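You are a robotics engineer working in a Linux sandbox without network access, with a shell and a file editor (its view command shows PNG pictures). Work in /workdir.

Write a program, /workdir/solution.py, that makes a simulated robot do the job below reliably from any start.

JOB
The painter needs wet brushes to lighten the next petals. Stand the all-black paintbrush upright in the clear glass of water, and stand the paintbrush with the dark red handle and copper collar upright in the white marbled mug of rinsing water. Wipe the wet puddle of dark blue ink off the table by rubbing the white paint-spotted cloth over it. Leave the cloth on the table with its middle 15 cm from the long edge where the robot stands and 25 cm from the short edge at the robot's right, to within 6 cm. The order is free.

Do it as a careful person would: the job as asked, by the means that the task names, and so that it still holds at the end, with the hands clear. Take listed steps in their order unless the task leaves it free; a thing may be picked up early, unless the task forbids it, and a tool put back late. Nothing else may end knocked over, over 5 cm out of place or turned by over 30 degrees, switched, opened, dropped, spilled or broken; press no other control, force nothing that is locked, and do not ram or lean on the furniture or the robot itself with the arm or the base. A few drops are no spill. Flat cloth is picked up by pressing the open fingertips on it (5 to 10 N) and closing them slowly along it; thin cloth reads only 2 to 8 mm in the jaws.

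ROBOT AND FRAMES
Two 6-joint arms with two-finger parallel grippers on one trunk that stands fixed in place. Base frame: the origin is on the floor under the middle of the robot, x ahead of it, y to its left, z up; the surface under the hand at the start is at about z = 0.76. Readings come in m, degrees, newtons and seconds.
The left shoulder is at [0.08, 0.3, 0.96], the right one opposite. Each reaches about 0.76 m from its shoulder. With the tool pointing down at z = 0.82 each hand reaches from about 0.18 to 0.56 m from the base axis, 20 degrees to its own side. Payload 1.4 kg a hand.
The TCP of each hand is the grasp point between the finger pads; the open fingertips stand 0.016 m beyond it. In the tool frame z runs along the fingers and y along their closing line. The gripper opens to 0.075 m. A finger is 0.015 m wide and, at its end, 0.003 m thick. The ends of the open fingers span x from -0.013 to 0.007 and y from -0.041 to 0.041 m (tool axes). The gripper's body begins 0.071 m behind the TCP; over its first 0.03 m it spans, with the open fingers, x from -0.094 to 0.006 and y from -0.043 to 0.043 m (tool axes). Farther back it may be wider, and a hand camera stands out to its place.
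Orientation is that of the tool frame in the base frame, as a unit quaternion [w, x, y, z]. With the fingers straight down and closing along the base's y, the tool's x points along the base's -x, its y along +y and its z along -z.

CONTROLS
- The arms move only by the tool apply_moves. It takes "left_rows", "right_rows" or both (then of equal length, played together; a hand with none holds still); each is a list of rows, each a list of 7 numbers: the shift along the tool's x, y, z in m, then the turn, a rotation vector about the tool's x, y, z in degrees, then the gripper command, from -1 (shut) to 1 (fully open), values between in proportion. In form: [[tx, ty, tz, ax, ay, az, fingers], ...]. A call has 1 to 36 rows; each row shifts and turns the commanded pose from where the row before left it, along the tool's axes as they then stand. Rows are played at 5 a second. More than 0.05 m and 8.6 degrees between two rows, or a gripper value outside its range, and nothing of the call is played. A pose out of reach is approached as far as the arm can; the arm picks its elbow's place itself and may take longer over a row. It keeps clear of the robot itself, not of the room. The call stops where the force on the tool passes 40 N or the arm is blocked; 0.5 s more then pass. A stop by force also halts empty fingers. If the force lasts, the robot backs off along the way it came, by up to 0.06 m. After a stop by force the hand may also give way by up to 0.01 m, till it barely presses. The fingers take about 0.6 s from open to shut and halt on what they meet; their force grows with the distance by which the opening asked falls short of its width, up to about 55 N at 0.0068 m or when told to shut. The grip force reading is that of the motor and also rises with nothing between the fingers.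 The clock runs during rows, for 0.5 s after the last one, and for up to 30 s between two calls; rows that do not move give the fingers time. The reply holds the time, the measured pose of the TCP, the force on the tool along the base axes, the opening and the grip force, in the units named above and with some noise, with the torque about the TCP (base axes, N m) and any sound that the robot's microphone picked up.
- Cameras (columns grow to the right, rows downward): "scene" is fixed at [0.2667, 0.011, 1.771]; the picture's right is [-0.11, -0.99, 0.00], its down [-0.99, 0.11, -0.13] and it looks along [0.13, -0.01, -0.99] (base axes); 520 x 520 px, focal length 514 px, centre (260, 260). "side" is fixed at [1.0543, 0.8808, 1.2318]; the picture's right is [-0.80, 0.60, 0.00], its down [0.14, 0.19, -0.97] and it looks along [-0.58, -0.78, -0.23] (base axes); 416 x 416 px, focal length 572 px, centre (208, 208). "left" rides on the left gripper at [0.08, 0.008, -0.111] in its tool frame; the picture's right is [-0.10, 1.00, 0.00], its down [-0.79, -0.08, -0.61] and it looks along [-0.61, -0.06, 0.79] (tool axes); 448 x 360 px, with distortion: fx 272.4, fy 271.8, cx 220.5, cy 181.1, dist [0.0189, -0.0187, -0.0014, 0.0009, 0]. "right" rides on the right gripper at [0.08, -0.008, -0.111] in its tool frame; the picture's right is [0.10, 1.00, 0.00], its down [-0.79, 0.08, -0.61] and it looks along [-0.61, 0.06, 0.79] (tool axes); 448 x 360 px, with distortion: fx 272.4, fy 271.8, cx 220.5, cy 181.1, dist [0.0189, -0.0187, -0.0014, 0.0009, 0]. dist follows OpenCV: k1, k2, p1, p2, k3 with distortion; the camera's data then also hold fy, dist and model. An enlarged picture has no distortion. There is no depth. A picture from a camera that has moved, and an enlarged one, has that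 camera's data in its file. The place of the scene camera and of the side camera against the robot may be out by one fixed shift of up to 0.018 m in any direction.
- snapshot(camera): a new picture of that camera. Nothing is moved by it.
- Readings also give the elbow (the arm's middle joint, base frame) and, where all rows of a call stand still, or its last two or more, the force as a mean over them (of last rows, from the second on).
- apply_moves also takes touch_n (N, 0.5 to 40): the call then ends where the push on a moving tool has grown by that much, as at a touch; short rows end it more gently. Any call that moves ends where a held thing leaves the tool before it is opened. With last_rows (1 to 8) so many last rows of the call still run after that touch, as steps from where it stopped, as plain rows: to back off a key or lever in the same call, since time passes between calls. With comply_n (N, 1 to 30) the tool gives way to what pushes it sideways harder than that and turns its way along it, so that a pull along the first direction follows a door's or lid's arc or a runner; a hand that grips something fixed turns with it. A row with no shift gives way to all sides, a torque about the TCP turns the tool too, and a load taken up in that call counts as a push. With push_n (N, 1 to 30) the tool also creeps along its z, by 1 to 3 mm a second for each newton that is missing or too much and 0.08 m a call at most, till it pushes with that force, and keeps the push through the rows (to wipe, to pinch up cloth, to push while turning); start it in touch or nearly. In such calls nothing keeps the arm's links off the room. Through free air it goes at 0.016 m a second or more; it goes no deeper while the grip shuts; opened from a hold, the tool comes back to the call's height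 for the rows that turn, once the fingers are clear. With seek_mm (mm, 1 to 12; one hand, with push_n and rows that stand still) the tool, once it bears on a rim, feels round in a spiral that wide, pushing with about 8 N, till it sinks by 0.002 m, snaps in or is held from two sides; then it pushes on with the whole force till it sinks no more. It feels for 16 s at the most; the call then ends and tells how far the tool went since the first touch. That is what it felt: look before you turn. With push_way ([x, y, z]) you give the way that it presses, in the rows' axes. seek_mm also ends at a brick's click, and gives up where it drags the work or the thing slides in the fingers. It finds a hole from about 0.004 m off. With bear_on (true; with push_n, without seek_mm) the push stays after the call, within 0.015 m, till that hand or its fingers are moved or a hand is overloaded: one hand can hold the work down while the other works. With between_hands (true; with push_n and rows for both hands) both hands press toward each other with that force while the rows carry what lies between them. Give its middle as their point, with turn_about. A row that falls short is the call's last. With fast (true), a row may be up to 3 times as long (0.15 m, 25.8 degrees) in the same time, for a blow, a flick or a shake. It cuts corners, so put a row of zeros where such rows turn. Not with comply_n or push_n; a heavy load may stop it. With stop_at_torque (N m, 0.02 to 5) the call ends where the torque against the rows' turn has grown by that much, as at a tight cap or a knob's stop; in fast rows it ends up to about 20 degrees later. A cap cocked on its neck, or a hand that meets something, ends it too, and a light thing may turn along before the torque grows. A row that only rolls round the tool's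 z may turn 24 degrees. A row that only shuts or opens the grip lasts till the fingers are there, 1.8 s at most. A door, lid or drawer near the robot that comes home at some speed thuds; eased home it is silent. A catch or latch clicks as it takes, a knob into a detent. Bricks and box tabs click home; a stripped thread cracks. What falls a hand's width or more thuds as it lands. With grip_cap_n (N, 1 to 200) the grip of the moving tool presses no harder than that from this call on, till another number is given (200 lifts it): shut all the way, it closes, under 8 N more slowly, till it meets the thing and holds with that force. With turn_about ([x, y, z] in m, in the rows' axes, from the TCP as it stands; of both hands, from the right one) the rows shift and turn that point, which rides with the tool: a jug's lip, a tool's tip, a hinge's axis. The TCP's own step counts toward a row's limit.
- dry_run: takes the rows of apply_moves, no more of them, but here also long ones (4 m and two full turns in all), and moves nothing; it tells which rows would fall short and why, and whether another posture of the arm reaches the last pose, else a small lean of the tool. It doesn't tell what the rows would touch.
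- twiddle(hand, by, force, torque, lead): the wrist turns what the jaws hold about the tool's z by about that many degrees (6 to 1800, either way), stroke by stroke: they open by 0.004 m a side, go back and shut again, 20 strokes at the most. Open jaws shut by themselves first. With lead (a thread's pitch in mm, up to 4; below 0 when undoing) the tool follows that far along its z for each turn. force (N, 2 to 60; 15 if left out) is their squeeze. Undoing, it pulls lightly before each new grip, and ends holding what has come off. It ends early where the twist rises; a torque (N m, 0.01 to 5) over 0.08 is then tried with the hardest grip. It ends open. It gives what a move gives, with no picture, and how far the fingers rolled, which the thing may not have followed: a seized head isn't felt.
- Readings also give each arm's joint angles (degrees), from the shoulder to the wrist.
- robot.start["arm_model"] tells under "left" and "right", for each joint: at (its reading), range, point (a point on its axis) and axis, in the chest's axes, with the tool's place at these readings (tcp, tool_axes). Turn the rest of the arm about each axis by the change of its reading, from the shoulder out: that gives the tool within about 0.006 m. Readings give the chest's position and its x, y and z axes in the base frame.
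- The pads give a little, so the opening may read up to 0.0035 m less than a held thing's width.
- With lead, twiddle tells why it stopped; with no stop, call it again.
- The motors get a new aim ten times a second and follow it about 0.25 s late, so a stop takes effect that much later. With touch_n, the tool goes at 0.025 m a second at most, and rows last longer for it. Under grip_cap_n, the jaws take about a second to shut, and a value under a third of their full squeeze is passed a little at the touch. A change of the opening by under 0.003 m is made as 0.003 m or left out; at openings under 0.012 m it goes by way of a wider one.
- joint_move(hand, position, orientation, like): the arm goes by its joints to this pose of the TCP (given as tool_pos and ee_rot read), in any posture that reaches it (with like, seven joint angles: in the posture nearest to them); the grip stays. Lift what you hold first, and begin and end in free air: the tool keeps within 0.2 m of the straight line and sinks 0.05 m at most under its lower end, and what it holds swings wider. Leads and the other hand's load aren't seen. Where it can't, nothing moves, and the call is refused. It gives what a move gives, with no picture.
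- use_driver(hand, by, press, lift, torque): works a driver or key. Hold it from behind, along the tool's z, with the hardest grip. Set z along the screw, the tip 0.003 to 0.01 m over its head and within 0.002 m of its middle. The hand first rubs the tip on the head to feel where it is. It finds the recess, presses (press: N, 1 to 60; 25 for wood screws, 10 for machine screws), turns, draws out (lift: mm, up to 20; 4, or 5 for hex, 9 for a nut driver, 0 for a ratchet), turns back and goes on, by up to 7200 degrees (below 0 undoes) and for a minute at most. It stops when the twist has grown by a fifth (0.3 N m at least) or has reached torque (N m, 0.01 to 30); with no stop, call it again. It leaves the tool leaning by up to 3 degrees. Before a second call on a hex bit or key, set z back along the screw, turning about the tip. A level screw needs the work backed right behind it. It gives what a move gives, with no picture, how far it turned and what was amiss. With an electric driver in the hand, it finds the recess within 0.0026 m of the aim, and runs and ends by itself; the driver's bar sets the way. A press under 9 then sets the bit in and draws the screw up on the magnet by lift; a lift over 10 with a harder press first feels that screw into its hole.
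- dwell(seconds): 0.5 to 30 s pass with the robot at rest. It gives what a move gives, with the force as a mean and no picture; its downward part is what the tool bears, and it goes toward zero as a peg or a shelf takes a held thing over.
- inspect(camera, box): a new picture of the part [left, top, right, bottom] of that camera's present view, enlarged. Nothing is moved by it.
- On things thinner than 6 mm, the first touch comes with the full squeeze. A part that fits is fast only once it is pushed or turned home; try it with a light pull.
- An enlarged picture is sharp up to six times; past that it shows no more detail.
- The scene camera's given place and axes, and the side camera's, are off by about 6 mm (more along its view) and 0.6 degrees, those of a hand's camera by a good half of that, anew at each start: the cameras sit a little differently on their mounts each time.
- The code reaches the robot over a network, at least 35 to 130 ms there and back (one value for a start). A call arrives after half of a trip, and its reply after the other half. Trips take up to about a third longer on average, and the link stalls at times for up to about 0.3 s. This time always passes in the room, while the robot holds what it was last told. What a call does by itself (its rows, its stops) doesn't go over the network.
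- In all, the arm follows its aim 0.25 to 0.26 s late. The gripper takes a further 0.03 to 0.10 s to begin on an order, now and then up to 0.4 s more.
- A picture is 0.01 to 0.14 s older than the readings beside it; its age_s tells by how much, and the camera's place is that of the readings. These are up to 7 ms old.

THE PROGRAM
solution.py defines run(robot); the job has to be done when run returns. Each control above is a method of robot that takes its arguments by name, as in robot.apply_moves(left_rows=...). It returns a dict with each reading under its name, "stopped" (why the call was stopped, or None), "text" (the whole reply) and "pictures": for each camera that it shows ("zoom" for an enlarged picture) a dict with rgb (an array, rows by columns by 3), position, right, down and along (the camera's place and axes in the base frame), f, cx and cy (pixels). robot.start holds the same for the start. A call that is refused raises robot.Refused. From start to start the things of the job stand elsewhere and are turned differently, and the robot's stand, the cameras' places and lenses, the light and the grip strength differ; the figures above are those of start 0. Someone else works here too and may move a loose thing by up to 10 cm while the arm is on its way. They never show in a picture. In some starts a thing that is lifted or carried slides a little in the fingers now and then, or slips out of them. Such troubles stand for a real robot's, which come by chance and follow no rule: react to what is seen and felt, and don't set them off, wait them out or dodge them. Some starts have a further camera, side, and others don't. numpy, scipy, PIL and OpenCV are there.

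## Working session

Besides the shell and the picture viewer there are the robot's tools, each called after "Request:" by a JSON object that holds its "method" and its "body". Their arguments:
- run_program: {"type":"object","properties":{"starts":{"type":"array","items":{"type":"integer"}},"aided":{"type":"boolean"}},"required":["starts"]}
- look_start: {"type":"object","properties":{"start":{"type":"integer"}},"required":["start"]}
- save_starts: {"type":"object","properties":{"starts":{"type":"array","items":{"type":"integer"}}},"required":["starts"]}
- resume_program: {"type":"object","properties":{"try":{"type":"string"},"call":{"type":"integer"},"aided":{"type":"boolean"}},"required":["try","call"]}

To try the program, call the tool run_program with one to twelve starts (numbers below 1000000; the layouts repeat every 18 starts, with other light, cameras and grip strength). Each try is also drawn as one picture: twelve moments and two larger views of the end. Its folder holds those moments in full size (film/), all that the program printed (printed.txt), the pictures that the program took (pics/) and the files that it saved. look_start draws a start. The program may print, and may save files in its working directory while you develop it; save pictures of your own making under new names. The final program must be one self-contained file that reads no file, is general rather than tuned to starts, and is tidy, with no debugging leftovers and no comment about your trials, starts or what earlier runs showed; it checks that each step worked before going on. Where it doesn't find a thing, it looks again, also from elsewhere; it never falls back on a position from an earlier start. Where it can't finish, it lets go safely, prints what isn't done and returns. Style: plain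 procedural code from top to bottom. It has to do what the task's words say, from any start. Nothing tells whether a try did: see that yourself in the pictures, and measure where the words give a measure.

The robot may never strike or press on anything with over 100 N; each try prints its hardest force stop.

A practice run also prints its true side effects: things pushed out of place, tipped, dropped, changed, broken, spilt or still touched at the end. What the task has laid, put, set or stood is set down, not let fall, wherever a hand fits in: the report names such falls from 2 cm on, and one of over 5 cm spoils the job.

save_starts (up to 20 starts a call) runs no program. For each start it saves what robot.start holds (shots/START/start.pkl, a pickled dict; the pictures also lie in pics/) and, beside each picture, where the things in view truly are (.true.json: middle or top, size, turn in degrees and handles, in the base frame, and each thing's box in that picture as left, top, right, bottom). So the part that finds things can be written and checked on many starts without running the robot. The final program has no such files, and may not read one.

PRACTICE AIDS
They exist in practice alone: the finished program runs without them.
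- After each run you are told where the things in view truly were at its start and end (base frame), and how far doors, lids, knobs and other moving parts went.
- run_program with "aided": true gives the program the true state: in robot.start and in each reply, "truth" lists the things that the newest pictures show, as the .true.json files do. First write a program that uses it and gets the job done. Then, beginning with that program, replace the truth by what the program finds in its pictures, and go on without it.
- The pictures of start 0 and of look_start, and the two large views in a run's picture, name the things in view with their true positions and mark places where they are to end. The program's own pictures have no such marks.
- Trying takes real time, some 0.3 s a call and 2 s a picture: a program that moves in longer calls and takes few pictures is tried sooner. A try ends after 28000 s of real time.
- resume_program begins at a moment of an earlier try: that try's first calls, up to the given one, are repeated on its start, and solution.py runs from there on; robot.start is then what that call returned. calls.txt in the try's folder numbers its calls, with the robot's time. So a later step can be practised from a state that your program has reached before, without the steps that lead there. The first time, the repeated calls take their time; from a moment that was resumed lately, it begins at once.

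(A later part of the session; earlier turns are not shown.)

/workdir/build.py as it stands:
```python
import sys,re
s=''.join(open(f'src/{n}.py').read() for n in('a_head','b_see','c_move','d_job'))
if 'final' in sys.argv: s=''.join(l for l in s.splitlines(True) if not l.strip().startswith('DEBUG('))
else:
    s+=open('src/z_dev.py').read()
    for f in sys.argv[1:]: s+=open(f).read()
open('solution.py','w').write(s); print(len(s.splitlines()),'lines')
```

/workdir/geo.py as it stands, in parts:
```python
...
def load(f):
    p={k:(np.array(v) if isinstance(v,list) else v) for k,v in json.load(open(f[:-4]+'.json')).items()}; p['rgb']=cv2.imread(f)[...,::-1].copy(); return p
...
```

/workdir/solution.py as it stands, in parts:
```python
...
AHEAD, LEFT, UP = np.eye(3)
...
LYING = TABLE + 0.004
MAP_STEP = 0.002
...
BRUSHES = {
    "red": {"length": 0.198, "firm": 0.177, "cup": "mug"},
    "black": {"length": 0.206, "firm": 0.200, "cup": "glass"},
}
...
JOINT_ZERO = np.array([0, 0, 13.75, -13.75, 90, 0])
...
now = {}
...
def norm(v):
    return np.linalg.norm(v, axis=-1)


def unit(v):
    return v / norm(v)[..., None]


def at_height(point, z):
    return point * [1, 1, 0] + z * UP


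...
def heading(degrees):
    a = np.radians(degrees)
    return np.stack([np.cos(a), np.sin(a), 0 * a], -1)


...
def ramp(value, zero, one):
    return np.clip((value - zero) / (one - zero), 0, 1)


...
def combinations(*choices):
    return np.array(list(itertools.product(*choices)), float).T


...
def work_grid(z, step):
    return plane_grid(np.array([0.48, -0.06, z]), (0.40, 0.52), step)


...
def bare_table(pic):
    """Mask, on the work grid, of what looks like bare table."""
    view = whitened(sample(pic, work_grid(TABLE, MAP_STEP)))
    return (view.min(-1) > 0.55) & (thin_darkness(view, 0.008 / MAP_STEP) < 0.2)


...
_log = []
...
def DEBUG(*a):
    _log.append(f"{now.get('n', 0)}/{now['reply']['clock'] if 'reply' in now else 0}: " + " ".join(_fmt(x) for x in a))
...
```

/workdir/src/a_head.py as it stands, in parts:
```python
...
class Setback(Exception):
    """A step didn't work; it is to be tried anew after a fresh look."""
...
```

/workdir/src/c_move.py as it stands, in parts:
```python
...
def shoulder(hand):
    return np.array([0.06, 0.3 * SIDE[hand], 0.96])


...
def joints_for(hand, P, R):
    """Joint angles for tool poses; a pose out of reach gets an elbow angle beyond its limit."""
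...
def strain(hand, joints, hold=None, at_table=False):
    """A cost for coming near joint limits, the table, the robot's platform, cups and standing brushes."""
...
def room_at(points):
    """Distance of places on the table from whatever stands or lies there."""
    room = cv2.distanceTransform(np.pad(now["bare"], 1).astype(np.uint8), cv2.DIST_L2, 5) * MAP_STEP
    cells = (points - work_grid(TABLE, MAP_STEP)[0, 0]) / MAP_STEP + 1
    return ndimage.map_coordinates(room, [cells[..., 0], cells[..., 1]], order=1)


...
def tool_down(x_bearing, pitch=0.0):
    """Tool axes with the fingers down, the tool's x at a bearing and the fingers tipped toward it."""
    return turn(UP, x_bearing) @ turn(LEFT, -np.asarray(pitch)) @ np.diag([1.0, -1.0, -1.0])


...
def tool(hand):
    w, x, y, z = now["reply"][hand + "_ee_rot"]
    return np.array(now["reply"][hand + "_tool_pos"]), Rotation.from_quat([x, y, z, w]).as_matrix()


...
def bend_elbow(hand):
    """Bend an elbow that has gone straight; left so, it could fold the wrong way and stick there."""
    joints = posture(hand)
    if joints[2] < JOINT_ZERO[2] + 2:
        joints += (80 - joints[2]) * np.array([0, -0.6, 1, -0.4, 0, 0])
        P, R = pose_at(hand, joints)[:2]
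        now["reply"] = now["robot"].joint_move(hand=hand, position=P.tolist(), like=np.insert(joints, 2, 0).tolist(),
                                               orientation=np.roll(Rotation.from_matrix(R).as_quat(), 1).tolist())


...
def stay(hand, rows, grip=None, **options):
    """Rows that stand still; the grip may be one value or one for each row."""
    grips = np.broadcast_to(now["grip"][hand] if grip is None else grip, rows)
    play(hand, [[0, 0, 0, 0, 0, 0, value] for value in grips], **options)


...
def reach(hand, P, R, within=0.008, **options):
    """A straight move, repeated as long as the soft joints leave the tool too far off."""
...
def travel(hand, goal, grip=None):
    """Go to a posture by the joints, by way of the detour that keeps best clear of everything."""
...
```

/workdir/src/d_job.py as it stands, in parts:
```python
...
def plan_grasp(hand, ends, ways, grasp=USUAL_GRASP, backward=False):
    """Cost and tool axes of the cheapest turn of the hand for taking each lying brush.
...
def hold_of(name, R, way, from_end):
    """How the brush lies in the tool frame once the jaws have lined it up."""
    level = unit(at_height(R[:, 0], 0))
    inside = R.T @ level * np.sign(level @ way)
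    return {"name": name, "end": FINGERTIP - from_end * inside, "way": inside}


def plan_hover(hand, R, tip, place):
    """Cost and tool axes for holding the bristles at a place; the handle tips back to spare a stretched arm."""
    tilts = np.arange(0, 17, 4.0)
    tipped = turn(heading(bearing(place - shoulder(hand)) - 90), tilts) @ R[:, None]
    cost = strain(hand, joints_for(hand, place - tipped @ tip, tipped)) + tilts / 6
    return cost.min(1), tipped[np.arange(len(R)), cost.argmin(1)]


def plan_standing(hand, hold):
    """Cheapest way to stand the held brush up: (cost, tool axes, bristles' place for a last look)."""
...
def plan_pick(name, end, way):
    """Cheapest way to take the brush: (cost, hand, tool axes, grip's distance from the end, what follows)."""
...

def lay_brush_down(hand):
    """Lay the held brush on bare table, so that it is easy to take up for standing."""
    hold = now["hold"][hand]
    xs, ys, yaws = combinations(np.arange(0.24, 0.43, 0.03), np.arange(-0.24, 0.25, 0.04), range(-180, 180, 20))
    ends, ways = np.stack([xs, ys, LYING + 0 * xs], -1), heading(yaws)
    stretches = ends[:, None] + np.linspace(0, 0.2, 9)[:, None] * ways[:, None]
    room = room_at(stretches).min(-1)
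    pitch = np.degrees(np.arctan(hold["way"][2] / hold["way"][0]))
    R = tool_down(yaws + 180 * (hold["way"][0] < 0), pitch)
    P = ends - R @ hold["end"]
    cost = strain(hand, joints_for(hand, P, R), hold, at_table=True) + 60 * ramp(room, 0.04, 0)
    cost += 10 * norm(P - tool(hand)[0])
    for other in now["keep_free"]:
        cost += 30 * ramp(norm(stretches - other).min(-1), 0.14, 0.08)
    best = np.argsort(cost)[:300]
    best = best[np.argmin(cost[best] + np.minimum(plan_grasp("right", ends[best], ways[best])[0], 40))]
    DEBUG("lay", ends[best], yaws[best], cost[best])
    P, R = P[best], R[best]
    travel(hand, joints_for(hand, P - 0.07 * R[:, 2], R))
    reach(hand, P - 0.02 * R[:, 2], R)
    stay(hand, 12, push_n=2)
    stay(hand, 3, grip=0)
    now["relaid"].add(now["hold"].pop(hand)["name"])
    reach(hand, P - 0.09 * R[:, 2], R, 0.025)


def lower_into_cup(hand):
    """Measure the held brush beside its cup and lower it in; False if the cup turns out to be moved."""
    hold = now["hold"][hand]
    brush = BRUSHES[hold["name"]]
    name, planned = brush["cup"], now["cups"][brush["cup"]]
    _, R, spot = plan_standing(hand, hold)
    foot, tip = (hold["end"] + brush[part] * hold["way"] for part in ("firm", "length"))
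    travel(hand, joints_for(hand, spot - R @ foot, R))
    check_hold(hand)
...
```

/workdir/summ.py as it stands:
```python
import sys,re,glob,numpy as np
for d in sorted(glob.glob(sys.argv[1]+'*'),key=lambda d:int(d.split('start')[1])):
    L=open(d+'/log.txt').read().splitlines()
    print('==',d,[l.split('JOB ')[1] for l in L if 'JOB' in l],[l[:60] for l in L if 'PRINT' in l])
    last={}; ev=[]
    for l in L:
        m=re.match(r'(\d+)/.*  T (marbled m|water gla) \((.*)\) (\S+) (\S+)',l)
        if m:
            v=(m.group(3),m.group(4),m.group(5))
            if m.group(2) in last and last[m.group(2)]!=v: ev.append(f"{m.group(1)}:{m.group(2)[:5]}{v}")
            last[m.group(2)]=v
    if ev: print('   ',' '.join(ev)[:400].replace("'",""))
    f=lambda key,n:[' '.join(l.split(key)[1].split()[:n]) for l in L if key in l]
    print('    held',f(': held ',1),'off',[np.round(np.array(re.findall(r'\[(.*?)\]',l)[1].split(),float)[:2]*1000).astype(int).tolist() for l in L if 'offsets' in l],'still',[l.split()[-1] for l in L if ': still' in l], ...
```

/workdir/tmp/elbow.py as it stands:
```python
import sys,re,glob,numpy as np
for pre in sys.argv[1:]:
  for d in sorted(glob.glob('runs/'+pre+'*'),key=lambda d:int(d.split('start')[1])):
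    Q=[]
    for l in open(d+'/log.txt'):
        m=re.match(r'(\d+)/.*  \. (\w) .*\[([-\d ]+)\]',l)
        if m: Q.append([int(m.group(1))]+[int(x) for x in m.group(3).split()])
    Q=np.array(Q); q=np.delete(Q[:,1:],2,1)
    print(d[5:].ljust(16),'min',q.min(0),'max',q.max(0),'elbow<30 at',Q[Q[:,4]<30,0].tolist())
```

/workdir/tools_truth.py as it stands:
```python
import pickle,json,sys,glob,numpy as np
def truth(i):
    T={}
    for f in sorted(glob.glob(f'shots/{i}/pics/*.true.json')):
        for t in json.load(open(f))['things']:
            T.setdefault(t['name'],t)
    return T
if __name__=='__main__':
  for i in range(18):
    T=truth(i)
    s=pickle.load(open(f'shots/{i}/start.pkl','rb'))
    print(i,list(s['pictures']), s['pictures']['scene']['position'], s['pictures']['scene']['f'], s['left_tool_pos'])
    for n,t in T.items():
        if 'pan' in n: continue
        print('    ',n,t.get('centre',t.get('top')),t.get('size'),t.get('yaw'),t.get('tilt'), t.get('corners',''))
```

View /workdir/tmp/lay.png

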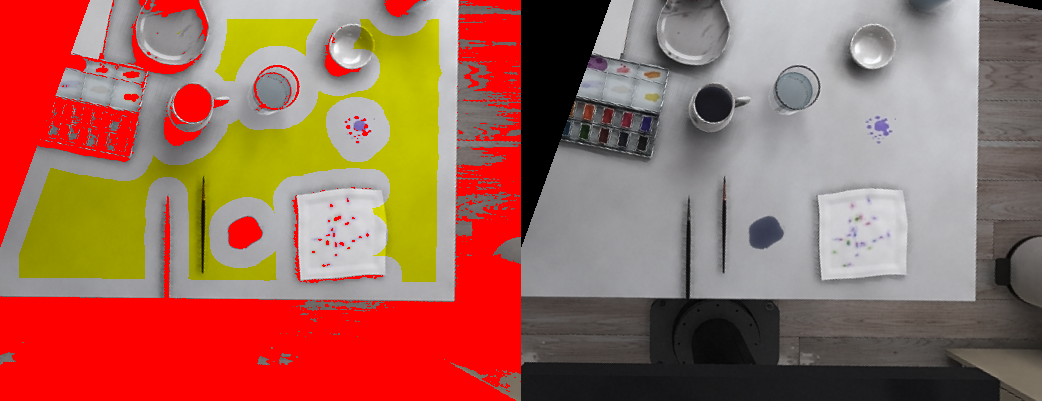

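```bash
cd /workdir && python3 - <<'EOF'
def sub(p,*pairs):
    s=open(p).read()
    for a,b in pairs:
        assert s.count(a)==1,(p,a,s.count(a))
        s=s.replace(a,b)
    open(p,'w').write(s)
sub('src/c_move.py',
('''    """Bend an elbow that has gone straight; left so, it could fold the wrong way and stick there."""''','''    """Bend an elbow that is all but straight; left so, it could fold the wrong way and stick there."""'''),
("if joints[2] < JOINT_ZERO[2] + 2:","if joints[2] < JOINT_ZERO[2] + 6:"),
("joints += (80 - joints[2]) * np.array([0, -0.6, 1, -0.4, 0, 0])","joints += (40 - joints[2]) * np.array([0, -0.65, 1, -0.35, 0, 0])"))
s=open('src/d_job.py').read()
a=s.index('def lay_brush_down'); b=s.index('def lower_into_cup')
s=s[:a]+'''def plan_laying(hand, hold):
    """Tool pose that lays the held brush on bare table, so that it is easy to take up for standing."""
    xs, ys, yaws = combinations(np.arange(0.24, 0.43, 0.03), np.arange(-0.24, 0.25, 0.02), range(-180, 180, 10))
    ends, ways = np.stack([xs, ys, LYING + 0 * xs], -1), heading(yaws)
    stretches = ends[:, None] + np.linspace(0, 0.2, 9)[:, None] * ways[:, None]
    pitch = np.degrees(np.arctan(hold["way"][2] / hold["way"][0]))
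    R = tool_down(yaws + 180 * (hold["way"][0] < 0), pitch)
    P = ends - R @ hold["end"]
    cost = 100 * ramp(room_at(stretches).min(-1), 0.05, 0) ** 2 + 10 * norm(P - tool(hand)[0])
    cost += strain(hand, joints_for(hand, P, R), hold, at_table=True)
    cost += strain(hand, joints_for(hand, P - 0.07 * R[..., 2], R))
    for other in now["keep_free"]:
        cost += 8 * ramp(norm(stretches - other).min(-1), 0.14, 0.08)
    best = np.argsort(cost)[:600]
    best = best[np.argmin(cost[best] + np.minimum(plan_grasp("right", ends[best], ways[best])[0], 40))]
    DEBUG("lay", ends[best], yaws[best], cost[best], room_at(stretches[best]).min(), plan_grasp("right", ends[best][None], ways[best][None])[0])
    return P[best], R[best]


def lay_brush_down(hand):
    P, R = plan_laying(hand, now["hold"][hand])
    travel(hand, joints_for(hand, P - 0.07 * R[:, 2], R))
    reach(hand, P - 0.02 * R[:, 2], R)
    stay(hand, 12, push_n=2)
    stay(hand, 3, grip=0)
    now["relaid"].add(now["hold"].pop(hand)["name"])
    reach(hand, P - 0.07 * R[:, 2], R, 0.025)


'''+s[b:]
open('src/d_job.py','w').write(s)
EOF
python3 build.py; cat > test_plan.py <<'EOF'
import pickle,os,sys,time
from solution import *
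import solution as S
from tools_truth import truth
np.set_printoptions(precision=3,suppress=True,linewidth=200)
for i in range(18):
    st=pickle.load(open(f'shots/{i}/start.pkl','rb')); p=st['pictures']['scene']; T=truth(i)
    mug=np.array(T['marbled mug']['centre']); mug-=0.016*heading(T['marbled mug']['yaw']); cl=np.array(T['blotting cloth']['centre'])
    now.update(reply=st,relaid=set(),cups={'mug':at_height(mug,.855),'glass':at_height(np.array(T['water glass']['centre']),.852)},standing={},eye=p['position'],bare=bare_table(p),whole={'scene':p},keep_free=[cl+[0,.187,0],cl],hold={})
    for name,tn in(('red','dark red round brush'),('black','black round brush')):
        end=np.array(T[tn]['centre'])-[T[tn]['size'][2]/2,0,0]; way=AHEAD
        t=time.time(); S._log.clear(); c,hand,R,fe,put=plan_pick(name,end,way); l=S._log[-1]; t=time.time()-t
        hold=hold_of(name,R,way,fe); _,Rs,spot=plan_standing(hand,hold); sp=S._log[-1].split('plan')[1].split()
        tip=hold['end']+BRUSHES[name]['length']*hold['way']; rim=now['cups'][BRUSHES[name]['cup']]
        out=[]
        for off in (0,0.02):
            m=rim+0.03*UP+off*unit(at_height(rim-shoulder(hand),0)); _,(Rt,)=plan_hover(hand,Rs[None],tip,m)
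            out+=[round(np.degrees(Rotation.from_matrix(Rt@Rs.T).magnitude())),round(joints_for(hand,m-Rt@tip,Rt)[2])]
        offsets = work_grid(LYING, MAP_STEP) - (end + 0.1 * way)
        now["bare"] |= (np.abs(offsets @ way) < 0.12) & (np.abs(offsets @ np.cross(UP, way)) < 0.018)
        t2=time.time(); plan_laying(hand,hold); t2=time.time()-t2
        print(i,name[:3],' '.join(l.split(']')[1].split()[1:])[:44].ljust(44),sp[1:5],'tilt/elbow',out,S._log[-1].split('lay')[1],round(t,1),round(t2,1))
EOF
python3 test_plan.py
```

```text
1262 lines
0 red 5.79 15.3 right -12 12 0.05 put_in_cup       ['7.4', '2.09', '30', '-35'] tilt/elbow [0, 71, 0, 62]  [0.36 0.02 0.764] -40 12.7 0.04433 [0.384] 0.7 0.1
0 bla 0.649 10.4 right -6 12 0.08 put_in_cup       ['4.19', '1.28', '0', '-65'] tilt/elbow [0, 108, 0, 102]  [0.33 0.06 0.764] -40 10.1 0.05563 [0] 0.3 0.1
1 red 0.215 14.8 right -12 12 0.05 put_in_cup      ['7.23', '1.8', '15', '-65'] tilt/elbow [0, 66, 0, 56]  [0.39 0.1 0.764] 120 4.76 0.048 [0] 0.6 0.1
1 bla 0.649 11 right -6 12 0.08 put_in_cup         ['4.79', '1.28', '60', '-90'] tilt/elbow [0, 67, 0, 60]  [0.39 0.1 0.764] 120 5.37 0.048 [0] 0.3 0.1
2 red 3.54 19.6 right -12 12 0.05 put_in_cup       ['10.5', '1.8', '0', '-65'] tilt/elbow [0, 76, 0, 68]  [0.39 -0.1 0.764] 110 44.3 0.02197 [0] 0.5 0.1
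2 bla 1.44 3.59 right -6 12 0.05 put_in_cup        ['0.875', '1.28', '15', '-90'] tilt/elbow [0, 83, 0, 75]  [0.39 -0.1 0.764] 110 44.3 0.02197 [0] 0.2 0.1
3 red 0.215 16.4 right -12 12 0.05 put_in_cup      ['8.24', '2.4', '-30', '90'] tilt/elbow [0, 56, 0, 43]  [0.33 0.14 0.764] -10 6.64 0.04264 [0] 0.8 0.1
3 bla 0.649 12.8 right -6 12 0.08 put_in_cup       ['6.13', '1.8', '15', '-110'] tilt/elbow [0, 117, 0, 112]  [0.39 0.08 0.764] -40 3.52 0.05304 [0] 0.4 0.1
4 red 1.44 10.2 right -6 12 0.05 put_in_cup        ['6.97', '1.8', '-15', '65'] tilt/elbow [0, 70, 0, 61]  [0.33 0.12 0.764] -30 19.3 0.04 [0] 0.4 0.1
4 bla 3.37 9.59 right 0 12 0.08 put_in_cup         ['4.94', '1.28', '30', '-65'] tilt/elbow [0, 81, 0, 73]  [0.33 0.12 0.764] -30 18.9 0.04034 [0] 0.2 0.1
5 red 0.824 23.4 right -9 0 0.05 put_in_cup        ['9.43', '1.8', '15', '0'] tilt/elbow [0, 107, 0, 102]  [0.27 0.16 0.764] -20 12.2 0.04361 [0.0991] 0.7 0.1
5 bla 3.09 42.5 right -6 -12 0.065 put_in_cup      ['11.3', '1.8', '45', '0'] tilt/elbow [0, 122, 0, 116]  [0.27 0.12 0.764] -50 10.1 0.05883 [0.19] 0.4 0.1
6 red 0 25.1 right -6 0 0.05 put_in_cup            ['10', '6.05', '-15', '-35'] tilt/elbow [0, 81, 0, 73]  [0.42 0.02 0.764] -70 5.93 0.04839 [1.25] 1.0 0.1
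6 bla 7 33.4 right -6 -12 0.08 put_in_cup          ['17.4', '1.8', '-30', '0'] tilt/elbow [0, 104, 0, 98]  [0.42 0.02 0.764] -70 5.51 0.04839 [1.25] 0.4 0.1
7 red 1.44 16.4 right -6 12 0.05 put_in_cup        ['13.2', '1.8', '0', '-65'] tilt/elbow [0, 92, 0, 85]  [0.42 -0.24 0.764] -140 17.3 0.03476 [0] 0.6 0.1
7 bla 3.37 9.33 right 0 12 0.08 put_in_cup         ['4.16', '1.8', '15', '-90'] tilt/elbow [0, 69, 0, 59]  [0.27 0.18 0.764] -10 8.88 0.04397 [0.369] 0.2 0.1
8 red 3 12.8 right -9 12 0.05 put_in_cup           ['7.75', '1.8', '-30', '35'] tilt/elbow [0, 43, 4, 47]  [0.3 0.06 0.764] -10 12.4 0.04549 [0.126] 0.4 0.1
8 bla 3.69 10.9 right -3 12 0.08 put_in_cup        ['5.98', '1.28', '45', '-90'] tilt/elbow [0, 80, 0, 73]  [0.3 0.12 0.764] -10 4.27 0.06154 [0] 0.4 0.1
9 red 3 12.9 right -9 12 0.05 put_in_cup           ['7.86', '1.8', '0', '-65'] tilt/elbow [0, 68, 0, 58]  [0.42 0.06 0.764] -30 8.2 0.05839 [0] 0.5 0.1
9 bla 3.69 9.89 right -3 12 0.08 put_in_cup        ['4.93', '1.28', '15', '-65'] tilt/elbow [0, 120, 0, 115]  [0.39 0.1 0.764] 120 5.53 0.05 [0] 0.4 0.1
10 red 3.54 21 right -12 12 0.05 put_in_cup         ['9.12', '4.61', '-30', '90'] tilt/elbow [8, 48, 12, 47]  [0.42 0.06 0.764] -30 10.9 0.048 [0] 0.6 0.1
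10 bla 1.44 6.14 right -6 12 0.05 put_in_cup        ['2.9', '1.8', '30', '-90'] tilt/elbow [0, 103, 0, 98]  [0.33 0.14 0.764] -10 4.47 0.06 [0] 0.3 0.1
11 red 3.54 24.8 right -12 12 0.05 put_in_cup       ['12.2', '5.33', '15', '-65'] tilt/elbow [4, 42, 8, 44]  [0.42 0.06 0.764] -30 11.1 0.04716 [0] 0.8 0.1
11 bla 1.44 4.96 right -6 12 0.05 put_in_cup        ['2.25', '1.28', '30', '-90'] tilt/elbow [0, 46, 4, 48]  [0.33 0.12 0.764] -10 4.7 0.04754 [0.009076] 0.2 0.1
12 red 3.24 13.1 right -9 12 0.05 put_in_cup        ['7.47', '2.4', '0', '-35'] tilt/elbow [0, 77, 0, 69]  [0.27 0.18 0.764] 0 13.2 0.036 [0.36] 0.5 0.1
12 bla 3.69 9 right -3 12 0.08 put_in_cup           ['4.04', '1.28', '30', '-90'] tilt/elbow [0, 102, 0, 96]  [0.27 0.18 0.764] 0 19.9 0.036 [0.36] 0.4 0.1
13 red 3.34 18.1 right -12 12 0.05 put_in_cup       ['10.5', '1.8', '0', '-35'] tilt/elbow [0, 87, 0, 81]  [0.36 0.12 0.764] 120 8.5 0.042 [0.36] 0.9 0.1
13 bla 0.649 10.1 right -6 0 0.065 put_in_cup       ['1.38', '1.28', '30', '-90'] tilt/elbow [0, 73, 0, 64]  [0.27 0.06 0.764] -90 9.61 0.05079 [0] 0.4 0.1
14 red 3 15.2 right -9 12 0.05 put_in_cup           ['7.84', '4.12', '-30', '65'] tilt/elbow [0, 61, 0, 50]  [0.27 0.18 0.764] 0 21.4 0.03 [0.36] 0.6 0.1
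14 bla 3.69 9.75 right -3 12 0.08 put_in_cup        ['4.79', '1.28', '0', '-90'] tilt/elbow [0, 86, 0, 78]  [0.27 0.18 0.764] 0 27.8 0.03 [0.36] 0.4 0.1
15 red 0.665 22.9 right -9 0 0.05 put_in_cup        ['8.97', '1.8', '15', '-35'] tilt/elbow [0, 98, 0, 91]  [0.33 -1.11e-16 0.764] -30 10.7 0.05176 [0] 0.8 0.1
15 bla 3.09 36.8 right -6 -12 0.065 put_in_cup      ['5.56', '1.8', '45', '0'] tilt/elbow [0, 123, 0, 118]  [0.3 0.08 0.764] -40 6.72 0.07534 [0] 0.4 0.1
16 red 3 12.3 right -9 12 0.05 put_in_cup           ['7.3', '1.8', '15', '-35'] tilt/elbow [0, 66, 0, 56]  [0.39 0.06 0.764] -50 12.1 0.04507 [0] 0.4 0.1
16 bla 3.69 9.5 right -3 12 0.08 put_in_cup         ['4.54', '1.28', '30', '-90'] tilt/elbow [0, 112, 0, 107]  [0.3 0.16 0.764] -10 4.59 0.066 [0] 0.4 0.1
17 red 3.54 16.6 right -9 24 0.05 put_in_cup        ['5.69', '2.4', '-15', '90'] tilt/elbow [4, 52, 4, 37]  [0.33 0.06 0.764] -10 14.9 0.04163 [0.564] 0.5 0.1
17 bla 1.44 15.4 right -6 12 0.05 put_in_cup        ['6.17', '7.83', '30', '-90'] tilt/elbow [0, 98, 0, 92]  [0.33 0.14 0.764] -10 4.44 0.05154 [0] 0.6 0.1
```

```bash
cd /workdir && cat > tmp/hook_trouble.py <<'EOF'

_check, _seen = check_hold, {}
def check_hold(hand):
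    name = now["hold"][hand]["name"]
    _seen[name] = _seen.get(name, 0) + 1
    if name == "black" and _seen[name] == 1:
        DEBUG("FORCED DROP")
        stay(hand, 1, grip=-0.4)
        stay(hand, 3, grip=-1)
    if name == "red" and _seen[name] == 3:
        raise Setback("FORCED setback")
    _check(hand)
EOF
python3 build.py tmp/hook_trouble.py
```

```text
1274 lines
```

Request:
{"method": "run_program", "body": {"starts": [999983,271828,577215,15], "aided": true}}

```text
start 999983: the program ran to its end; ended at 539 s after 306 calls; force stops 0; side effects: none; picture: runs/028_start999983/film.png
truly, at the start (base frame, m): black round brush middle [0.376, 0.12, 0.764], turned -90.0 degrees; water glass middle [0.681, -0.07, 0.806], turned -84.0 degrees; dark red round brush middle [0.421, 0.05, 0.764], turned -90.0 degrees; marbled mug middle [0.653, 0.066, 0.807], turned -79.0 degrees; blotting cloth middle [0.413, -0.222, 0.763], its own corners [[0.321, -0.143, 0.763], [0.334, -0.31, 0.763], [0.5, -0.299, 0.766], [0.488, -0.133, 0.763]], 100% lying open; white table top [0.775, 0.3, 0.76], turned -90.0 degrees; brush tuft middle [0.476, 0.12, 0.764], turned to -0.0 degrees (shut 0.0, open 75.0); blue grey paint pan middle [0.594, 0.25, 0.766], turned -101.0 degrees; burnt sienna paint pan middle [0.601, 0.288, 0.766], turned -101.0 degrees; lamp black paint pan middle [0.587, 0.212, 0.766], turned -101.0 degrees; sap green paint pan middle [0.608, 0.326, 0.766], turned -101.0 degrees; turquoise paint pan middle [0.616, 0.364, 0.766], turned -101.0 degrees; folding palette middle [0.624, 0.303, 0.766], turned -101.0 degrees; rose paint pan middle [0.632, 0.243, 0.766], turned -101.0 degrees; scarlet paint pan middle [0.64,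 0.281, 0.766], turned -101.0 degrees; violet paint pan middle [0.625, 0.205, 0.766], turned -101.0 degrees
truly, at the end (base frame, m): black round brush middle [0.351, 0.112, 0.765], turned 81.0 degrees; water glass middle [0.681, -0.07, 0.806], turned -84.0 degrees; dark red round brush middle [0.446, -0.045, 0.765], turned -23.0 degrees; marbled mug middle [0.653, 0.066, 0.807], turned -79.0 degrees; blotting cloth middle [0.503, 0.032, 0.774], its own corners [[0.533, 0.055, 0.763], [0.445, -0.002, 0.763], [0.516, 0.003, 0.763], [0.583, -0.012, 0.766]], 51% lying open; white table top [0.775, 0.3, 0.76], turned -90.0 degrees
truly, parts that move: brush tuft turns from 0 (shut) to 75 (open) degrees: -0 at the start, -0 to 0.3 on the way, 0.1 at the end; brush tuft turns from 0 (shut) to 75 (open) degrees: 0 at the start, 0 to 0 on the way, 0 at the end; brush tuft turns from 0 (shut) to 75 (open) degrees: -0 at the start, -0 to -0 on the way, -0 at the end; brush tuft turns from 0 (shut) to 75 (open) degrees: 0 at the start, 0 to 0 on the way, 0 at the end; brush tuft turns from 0 (shut) to 75 (open) degrees: -0 at the start, -0 to -0 on the way, -0 at the end; brush tuft turns from 0 (shut) to 75 (open) degrees: -0 at the start, -0 to -0 on the way, -0 at the end; brush tuft turns from 0 (shut) to 75 (open) degrees: -0.1 at the start, -0.1 to -0.1 on the way, -0.1 at the end; brush tuft turns from 0 (shut) to 75 (open) degrees: -0.1 at the start, -0.1 to -0.1 on the way, -0.1 at the end
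FORCED setback
the red brush isn't seen in the hand
the red brush isn't found
the red brush isn't found
the red brush isn't found
the red brush isn't found
the cloth can't be used from where it lies
the cloth can't be used from where it lies
the cloth can't be used from where it lies
the cloth can't be used from where it lies
the cloth can't be used from where it lies
the cloth can't be used from where it lies
the cloth can't be used from where it lies
the cloth can't be used from where it lies
the cloth can't be used from where it lies
the cloth can't be used from where it lies
the cloth can't be used from where it lies
the cloth can't be used from where it lies
the brush slipped out of the fingers
the black brush isn't where it was seen
the black brush isn't where it was seen
the black brush isn't where it was seen
the black brush isn't where it was seen
the black brush isn't where it was seen
Not done: standing the red brush in the mug
Not done: wiping the ink off the table
Not done: leaving the cloth at its place
Not done: standing the black brush in the glass

start 271828: the program ran to its end; ended at 446 s after 205 calls; force stops 0; side effects: none; picture: runs/028_start271828/film.png
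truly, at the start (base frame, m): black round brush middle [0.376, 0.12, 0.764], turned -90.0 degrees; water glass middle [0.565, -0.204, 0.806], turned -152.0 degrees; dark red round brush middle [0.421, 0.05, 0.764], turned -90.0 degrees; marbled mug middle [0.73, -0.052, 0.807], turned -33.0 degrees; blotting cloth middle [0.413, -0.222, 0.763], its own corners [[0.321, -0.143, 0.763], [0.334, -0.31, 0.763], [0.5, -0.299, 0.766], [0.488, -0.133, 0.763]], 100% lying open; white table top [0.775, 0.3, 0.76], turned -90.0 degrees; brush tuft middle [0.476, 0.12, 0.764], turned to -0.0 degrees (shut 0.0, open 75.0); blue grey paint pan middle [0.594, 0.25, 0.766], turned -101.0 degrees; burnt sienna paint pan middle [0.601, 0.288, 0.766], turned -101.0 degrees; lamp black paint pan middle [0.587, 0.212, 0.766], turned -101.0 degrees; sap green paint pan middle [0.608, 0.326, 0.766], turned -101.0 degrees; turquoise paint pan middle [0.616, 0.364, 0.766], turned -101.0 degrees; folding palette middle [0.624, 0.303, 0.766], turned -101.0 degrees; rose paint pan middle [0.632, 0.243, 0.766], turned -101.0 degrees; scarlet paint pan middle [0.64, 0.281, 0.766], turned -101.0 degrees; violet paint pan middle [0.625, 0.205, 0.766], turned -101.0 degrees
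truly, at the end (base frame, m): black round brush middle [0.356, 0.116, 0.765], turned 84.0 degrees; water glass middle [0.565, -0.204, 0.806], turned -152.0 degrees; dark red round brush middle [0.744, -0.052, 0.853], turned -174.0 degrees; marbled mug middle [0.73, -0.053, 0.807], turned -32.0 degrees; blotting cloth middle [0.426, -0.206, 0.765], its own corners [[0.36, -0.113, 0.763], [0.337, -0.279, 0.763], [0.503, -0.29, 0.766], [0.494, -0.126, 0.763]], 95% lying open; white table top [0.775, 0.3, 0.76], turned -90.0 degrees
truly, parts that move: brush tuft turns from 0 (shut) to 75 (open) degrees: -0 at the start, -0.1 to 75 on the way, 0.3 at the end; brush tuft turns from 0 (shut) to 75 (open) degrees: 0 at the start, 0 to 0 on the way, 0 at the end; brush tuft turns from 0 (shut) to 75 (open) degrees: -0 at the start, -0 to -0 on the way, -0 at the end; brush tuft turns from 0 (shut) to 75 (open) degrees: -0 at the start, -0 to -0 on the way, -0 at the end; brush tuft turns from 0 (shut) to 75 (open) degrees: -0 at the start, -0 to -0 on the way, -0 at the end; brush tuft turns from 0 (shut) to 75 (open) degrees: -0.1 at the start, -0.1 to -0.1 on the way, -0.1 at the end; brush tuft turns from 0 (shut) to 75 (open) degrees: 0 at the start, 0 to 0 on the way, 0 at the end; brush tuft turns from 0 (shut) to 75 (open) degrees: -0.1 at the start, -0.1 to -0.1 on the way, -0.1 at the end
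FORCED setback
the brush slipped out of the fingers
the black brush isn't where it was seen
the black brush isn't where it was seen
the black brush isn't where it was seen
the black brush isn't where it was seen
the black brush isn't where it was seen
Not done: standing the black brush in the glass

start 577215: the program ran to its end; ended at 362 s after 192 calls; force stops 0; side effects: none; picture: runs/028_start577215/film.png
truly, at the start (base frame, m): black round brush middle [0.326, 0.12, 0.764], turned -90.0 degrees; water glass middle [0.51, -0.13, 0.806], turned -175.0 degrees; dark red round brush middle [0.371, 0.05, 0.764], turned -90.0 degrees; marbled mug middle [0.597, 0.097, 0.807], turned 88.0 degrees; blotting cloth middle [0.363, -0.222, 0.763], its own corners [[0.271, -0.143, 0.763], [0.284, -0.31, 0.763], [0.45, -0.299, 0.766], [0.438, -0.133, 0.763]], 100% lying open; white table top [0.725, 0.3, 0.76], turned -90.0 degrees; burnt sienna paint pan middle [0.551, 0.288, 0.766], turned -101.0 degrees; blue grey paint pan middle [0.544, 0.25, 0.766], turned -101.0 degrees; sap green paint pan middle [0.558, 0.326, 0.766], turned -101.0 degrees; lamp black paint pan middle [0.537, 0.212, 0.766], turned -101.0 degrees; turquoise paint pan middle [0.566, 0.364, 0.766], turned -101.0 degrees; folding palette middle [0.574, 0.303, 0.766], turned -101.0 degrees; brush tuft middle [0.426, 0.12, 0.764], turned to -0.0 degrees (shut 0.0, open 75.0); scarlet paint pan middle [0.59, 0.281, 0.766], turned -101.0 degrees; rose paint pan middle [0.582, 0.243, 0.766], turned -101.0 degrees; orange paint pan middle [0.597, 0.319, 0.766], turned -101.0 degrees
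truly, at the end (base frame, m): black round brush middle [0.517, -0.165, 0.858], turned 157.0 degrees; water glass middle [0.51, -0.13, 0.806], turned -175.0 degrees; dark red round brush middle [0.624, 0.074, 0.853], turned 101.0 degrees; marbled mug middle [0.598, 0.097, 0.807], turned 88.0 degrees; blotting cloth middle [0.377, -0.205, 0.766], its own corners [[0.315, -0.11, 0.763], [0.292, -0.275, 0.763], [0.458, -0.286, 0.766], [0.436, -0.125, 0.763]], 89% lying open; white table top [0.725, 0.3, 0.76], turned -90.0 degrees; eraser middle [0.58, 0.57, 0.766], turned -20.0 degrees
truly, parts that move: brush tuft turns from 0 (shut) to 75 (open) degrees: -0 at the start, -1.5 to 75 on the way, -1.5 at the end; brush tuft turns from 0 (shut) to 75 (open) degrees: 0 at the start, 0 to 0 on the way, 0 at the end; brush tuft turns from 0 (shut) to 75 (open) degrees: -0 at the start, -0 to -0 on the way, -0 at the end; brush tuft turns from 0 (shut) to 75 (open) degrees: -0 at the start, -0 to -0 on the way, -0 at the end; brush tuft turns from 0 (shut) to 75 (open) degrees: -0 at the start, -0 to -0 on the way, -0 at the end; brush tuft turns from 0 (shut) to 75 (open) degrees: -0.1 at the start, -0.1 to -0.1 on the way, -0.1 at the end; brush tuft turns from 0 (shut) to 75 (open) degrees: -0.1 at the start, -0.1 to -0.1 on the way, -0.1 at the end; brush tuft turns from 0 (shut) to 75 (open) degrees: -0.1 at the start, -0.1 to -0.1 on the way, -0.1 at the end
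FORCED setback
the brush slipped out of the fingers

start 15: the program ran to its end; ended at 349 s after 192 calls; force stops 0; side effects: none; picture: runs/028_start15/film.png
truly, at the start (base frame, m): black round brush middle [0.276, 0.07, 0.764], turned -90.0 degrees; water glass middle [0.523, -0.243, 0.806], turned 90.0 degrees; dark red round brush middle [0.321, 0.0, 0.764], turned -90.0 degrees; marbled mug middle [0.483, 0.067, 0.807], turned -173.0 degrees; blotting cloth middle [0.313, -0.272, 0.763], its own corners [[0.221, -0.193, 0.763], [0.234, -0.36, 0.763], [0.4, -0.349, 0.766], [0.388, -0.183, 0.763]], 100% lying open; white table top [0.675, 0.25, 0.76], turned -90.0 degrees; sap green paint pan middle [0.508, 0.276, 0.766], turned -101.0 degrees; turquoise paint pan middle [0.516, 0.314, 0.766], turned -101.0 degrees; burnt sienna paint pan middle [0.501, 0.238, 0.766], turned -101.0 degrees; ultramarine paint pan middle [0.523, 0.351, 0.766], turned -101.0 degrees; folding palette middle [0.524, 0.253, 0.766], turned -101.0 degrees; blue grey paint pan middle [0.494, 0.2, 0.766], turned -101.0 degrees; orange paint pan middle [0.547, 0.269, 0.766], turned -101.0 degrees; yellow ochre paint pan middle [0.554, 0.306, 0.766], turned -101.0 degrees; scarlet paint pan middle [0.54, 0.231, 0.766], turned -101.0 degrees; lamp black paint pan middle [0.487, 0.162, 0.766], turned -101.0 degrees
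truly, at the end (base frame, m): black round brush middle [0.545, -0.215, 0.859], turned -1.0 degrees; water glass middle [0.523, -0.243, 0.806], turned 90.0 degrees; dark red round brush middle [0.526, 0.061, 0.852], turned 95.0 degrees; marbled mug middle [0.483, 0.067, 0.807], turned -173.0 degrees; blotting cloth middle [0.326, -0.241, 0.768], its own corners [[0.236, -0.21, 0.764], [0.239, -0.285, 0.763], [0.402, -0.315, 0.766], [0.366, -0.167, 0.763]], 69% lying open; white table top [0.675, 0.25, 0.76], turned -90.0 degrees; eraser middle [0.53, 0.52, 0.766], turned -20.0 degrees; ultramarine paint pan middle [0.523, 0.351, 0.766], turned -101.0 degrees
truly, parts that move: brush tuft turns from 0 (shut) to 75 (open) degrees: 0 at the start, -0.1 to 0 on the way, -0 at the end; brush tuft turns from 0 (shut) to 75 (open) degrees: 0 at the start, 0 to 0 on the way, 0 at the end; brush tuft turns from 0 (shut) to 75 (open) degrees: -0 at the start, -0 to -0 on the way, -0 at the end; brush tuft turns from 0 (shut) to 75 (open) degrees: -0 at the start, -0 to -0 on the way, -0 at the end; brush tuft turns from 0 (shut) to 75 (open) degrees: -0 at the start, -0 to -0 on the way, -0 at the end; brush tuft turns from 0 (shut) to 75 (open) degrees: -0 at the start, -0 to -0 on the way, -0 at the end; palette lid turns from 0 (shut) to 180 (open) degrees: 180 at the start, 180 to 180 on the way, 180 at the end; brush tuft turns from 0 (shut) to 75 (open) degrees: -0 at the start, -0 to -0 on the way, -0 at the end
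FORCED setback
the right arm stopped: stopped in row 11 (right hand): the held thing left the tool; the commanded pose is now the measured one
the brush slipped out of the fingers
```

```bash
cd /workdir && R=$(ls runs | tail -1 | cut -c1-3); python3 summ.py runs/$R; python3 tmp/elbow.py $R; for d in runs/${R}_*; do echo $d; grep "FORCED\|: lay \|pick plan\|hover" $d/log.txt | cut -c1-130; done
```

```text
== runs/028_start15 ['puddle', 'cloth_place', 'red', 'red', 'ink', 'ink', 'black', 'black'] ['33/67.7: PRINT FORCED setback', '95/171.1: PRINT the right arm stopped: stopped in row 11 (ri', '140/272.8: PRINT the brush slipped out of the fingers']
    held ['0.886', '0.907', '0.867'] off [[-2, 8], [-2, 6], [-1, 18]] still ['0.926', '0.849', '0.765', '0.773', '1.01', '0.994'] pinch ['0.0086'] st ['0.998', '1', '0.998'] plan ['29', '7.89', '43.6', '23.5']
== runs/028_start271828 ['puddle', 'cloth_place', 'red', 'red', 'ink', 'black', 'black', 'black', 'black', 'black', 'black'] ['35/70.0: PRINT FORCED setback', '134/288.4: PRINT the brush slipped out of the fingers', "146/315.9: PRINT the black brush isn't where it was seen", "158/343.8: PRINT the black brush isn't where it was seen", "170/372.6: PRINT the black brush isn't where it was seen", "182/400.6: PRINT the black brush isn't where it was seen", "194/429.0: PRINT the black brush isn't where it was seen", '205/443.1: PRINT Not done: standing the black brush in the g']
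    67:marbl(0.73 -0.052 0.807, -32, 0) 70:marbl(0.731 -0.052 0.808, -32, 0) 72:marbl(0.73 -0.053 0.807, -32, 0)
    held ['0.875', '0.905'] off [[0, -4], [0, -5]] still ['0.953', '0.88', '0.712'] pinch ['0.007'] st ['0.996', '0.996', 'done:'] plan ['20.1', '13.2', '4.53', '3.09', '3.09', '3.09', '3.09', '3.09']
== runs/028_start577215 ['puddle', 'cloth_place', 'red', 'red', 'ink', 'black', 'black'] ['34/67.6: PRINT FORCED setback', '136/282.3: PRINT the brush slipped out of the fingers']
    71:marbl(0.598 0.097 0.807, 88, 0)
    held ['0.891', '0.893', '0.881'] off [[-8, 6], [-9, 8], [-10, 6]] still ['0.942', '0.767', '0.733', '1.03', '1.1'] pinch ['0.0073'] st ['0.999', '1', '0.999'] plan ['11.2', '8.98', '9.28', '8.82']
== runs/028_start999983 ['puddle', 'cloth_place', 'red', 'red', 'red', 'red', 'red', 'red', 'ink', 'ink', 'ink', 'ink', 'ink', 'ink', 'cloth', 'cloth', 'cloth', 'cloth', 'cloth', 'cloth', 'black', 'black', 'black', 'black', 'black', 'black'] ['35/71.6: PRINT FORCED setback', "68/139.5: PRINT the red brush isn't seen in the hand", "101/200.6: PRINT the red brush isn't found", "124/237.2: PRINT the red brush isn't found", "146/273.1: PRINT the red brush isn't found", "169/309.2: PRINT the red brush isn't found", "173/310.3: PRINT the cloth can't be used from where it lies", "177/313.8: PRINT the cloth can't be used from where it lies", "181/317.3: PRINT the cloth can't be used from where it lies", "185/320.8: PRINT the cloth can't be used from where it lies", "189/324.3: PRINT the cloth can't be used from where it lies", "193/327.8: PRINT the cloth can't be used from where it lies", "197/331.3: PRINT the cloth can't be used from where it lies", "201/335.1: PRINT the cloth can't be used from where it lies", "205/338.8: PRINT the cloth can't be used from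 where it lies", "209/342.5: PRINT the cloth can't be used from where it lies", "213/346.5: PRINT the cloth can't be used from where it lies", "217/350.2: PRINT the cloth can't be used from where it lies", '235/384.4: PRINT the brush slipped out of the fingers', "247/411.6: PRINT the black brush isn't where it was seen", "260/440.2: PRINT the black brush isn't where it was seen", "273/468.2: PRINT the black brush isn't where it was seen", "286/496.8: PRINT the black brush isn't where it was seen", "299/524.8: PRINT the black brush isn't where it was seen", '306/538.9: PRINT Not done: standing the red brush in the mug', '306/538.9: PRINT Not done: wiping the ink off the table', '306/538.9: PRINT Not done: leaving the cloth at its place', '306/538.9: PRINT Not done: standing the black brush in the g']
    held ['0.87', '0.372', '0.249'] off [[-15, 5], [47, -8]] still ['0.672', '0.06238'] pinch [] st ['done:', 'done:'] plan ['22.5', '16.2', '3.41', '2.51', '2.51', '2.51', '2.51', '2.51']
028_start15      min [ -60   -4   67  -80    9 -111] max [ 65  46 133  80 102  44] elbow<30 at []
028_start271828  min [ -61   10   16  -14   77 -109] max [ 70  74 110  88 115  10] elbow<30 at [58, 60]
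028_start577215  min [ -60    9   18  -75   10 -111] max [ 72  76 126  88 103  14] elbow<30 at [59, 61, 63]
028_start999983  min [ -61   10   37  -19   72 -110] max [ 71  63 129  81 104  11] elbow<30 at []
runs/028_start15
19/32.2: pick plan red [0.224 0.008 0.764] 0 0.165 29 right -9 0 0.05 put_in_cup
31/64.8: hover 0 [31.8 26 97.7 -22.9 66.2 2.58]
33/67.7: PRINT FORCED setback
35/69.5: lay [0.33 0.02 0.764] -30 9.37 0.054 [0]
46/92.2: pick plan red [0.326 0.01918 0.764] -28.5 0 7.89 right -28.5 12 0.05 put_in_cup
58/124.3: hover 0 [33.9 21.8 97.1 -11.9 81.1 8.64]
128/245.5: pick plan black [0.176 0.079 0.764] 0 3.61 43.6 right -9 -12 0.08 put_in_cup
138/270.1: FORCED DROP
146/285.4: pick plan black [0.19 0.09207 0.764] -7.5 2.15 23.5 right -7.5 -12 0.065 put_in_cup
158/316.8: hover 0 [-11.7 17.7 123 -50.7 25.8 5.558e-15]
runs/028_start271828
19/32.8: pick plan red [0.338 0.05471 0.764] 0.5 6 20.1 right -11.5 24 0.05 put_in_cup
32/66.3: hover 8 [15.6 52.2 49.5 4.05 80.2 9.63]
35/70.0: PRINT FORCED setback
37/72.1: lay [0.42 0.08 0.764] -20 11.5 0.04239 [0.288]
47/95.4: pick plan red [0.432 0.07697 0.764] -18.5 0.464 13.2 right -21.5 12 0.05 put_in_cup
62/130.4: hover 4 [16.8 59 38.8 5.13 83.5 9.68]
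120/258.1: pick plan black [0.288 0.127 0.764] 0 1.44 4.53 right -6 12 0.05 put_in_cup
132/285.4: FORCED DROP
141/302.0: pick plan black [0.277 0.132 0.764] -6 0 3.09 right -6 12 0.05 put_in_cup
153/330.2: pick plan black [0.277 0.132 0.764] -6 0 3.09 right -6 12 0.05 put_in_cup
165/357.9: pick plan black [0.277 0.132 0.764] -6 0 3.09 right -6 12 0.05 put_in_cup
177/386.6: pick plan black [0.277 0.132 0.764] -6 0 3.09 right -6 12 0.05 put_in_cup
189/414.9: pick plan black [0.277 0.132 0.764] -6 0 3.09 right -6 12 0.05 put_in_cup
runs/028_start577215
19/32.1: pick plan red [0.282 0.06031 0.764] -0.5 2.23 11.2 right -6.5 12 0.05 put_in_cup
32/64.8: hover 0 [29.7 45.5 59.5 1.94 82 8.93]
34/67.6: PRINT FORCED setback
36/69.5: lay [0.27 0.18 0.764] 0 8.96 0.04 [0.36]
47/92.5: pick plan red [0.279 0.181 0.764] -3.5 0 8.98 right -3.5 12 0.05 put_in_cup
65/128.4: hover 0 [29.5 45.2 59.9 1.88 81.9 8.87]
122/253.1: pick plan black [0.231 0.132 0.764] -0.5 3.77 9.28 right -3.5 0 0.065 put_in_cup
134/279.6: FORCED DROP
142/294.7: pick plan black [0.23 0.151 0.764] -7.5 3.93 8.82 right -7.5 0 0.065 put_in_cup
157/328.6: hover 0 [-1.46 26.9 110 -46.9 22.6 12]
runs/028_start999983
19/33.2: pick plan red [0.333 0.05636 0.764] -0.5 5.66 22.5 right -12.5 12 0.05 put_in_cup
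32/67.2: hover 4 [27.1 54.5 47 1.43 82 9.26]
35/71.6: PRINT FORCED setback
37/73.7: lay [0.36 -0.24 0.764] -60 39.2 0.02439 [0]
46/92.8: pick plan red [0.354 -0.249 0.764] -62.5 0 16.2 right -62.5 12 0.05 put_in_cup
58/124.8: hover 0 [31.6 44.1 62.6 0.105 86.3 10.2]
70/141.9: lay [0.42 0.06 0.764] -30 11.4 0.04798 [0]
221/354.0: pick plan black [0.284 0.127 0.764] -0.5 0.898 3.41 right -3.5 12 0.05 put_in_cup
233/381.6: FORCED DROP
242/397.2: pick plan black [0.273 0.131 0.764] -9.5 0 2.51 right -9.5 12 0.05 put_in_cup
255/425.7: pick plan black [0.273 0.131 0.764] -9.5 0 2.51 right -9.5 12 0.05 put_in_cup
268/454.1: pick plan black [0.273 0.131 0.764] -9.5 0 2.51 right -9.5 12 0.05 put_in_cup
281/482.3: pick plan black [0.273 0.131 0.764] -9.5 0 2.51 right -9.5 12 0.05 put_in_cup
294/510.9: pick plan black [0.273 0.131 0.764] -9.5 0 2.51 right -9.5 12 0.05 put_in_cup
```

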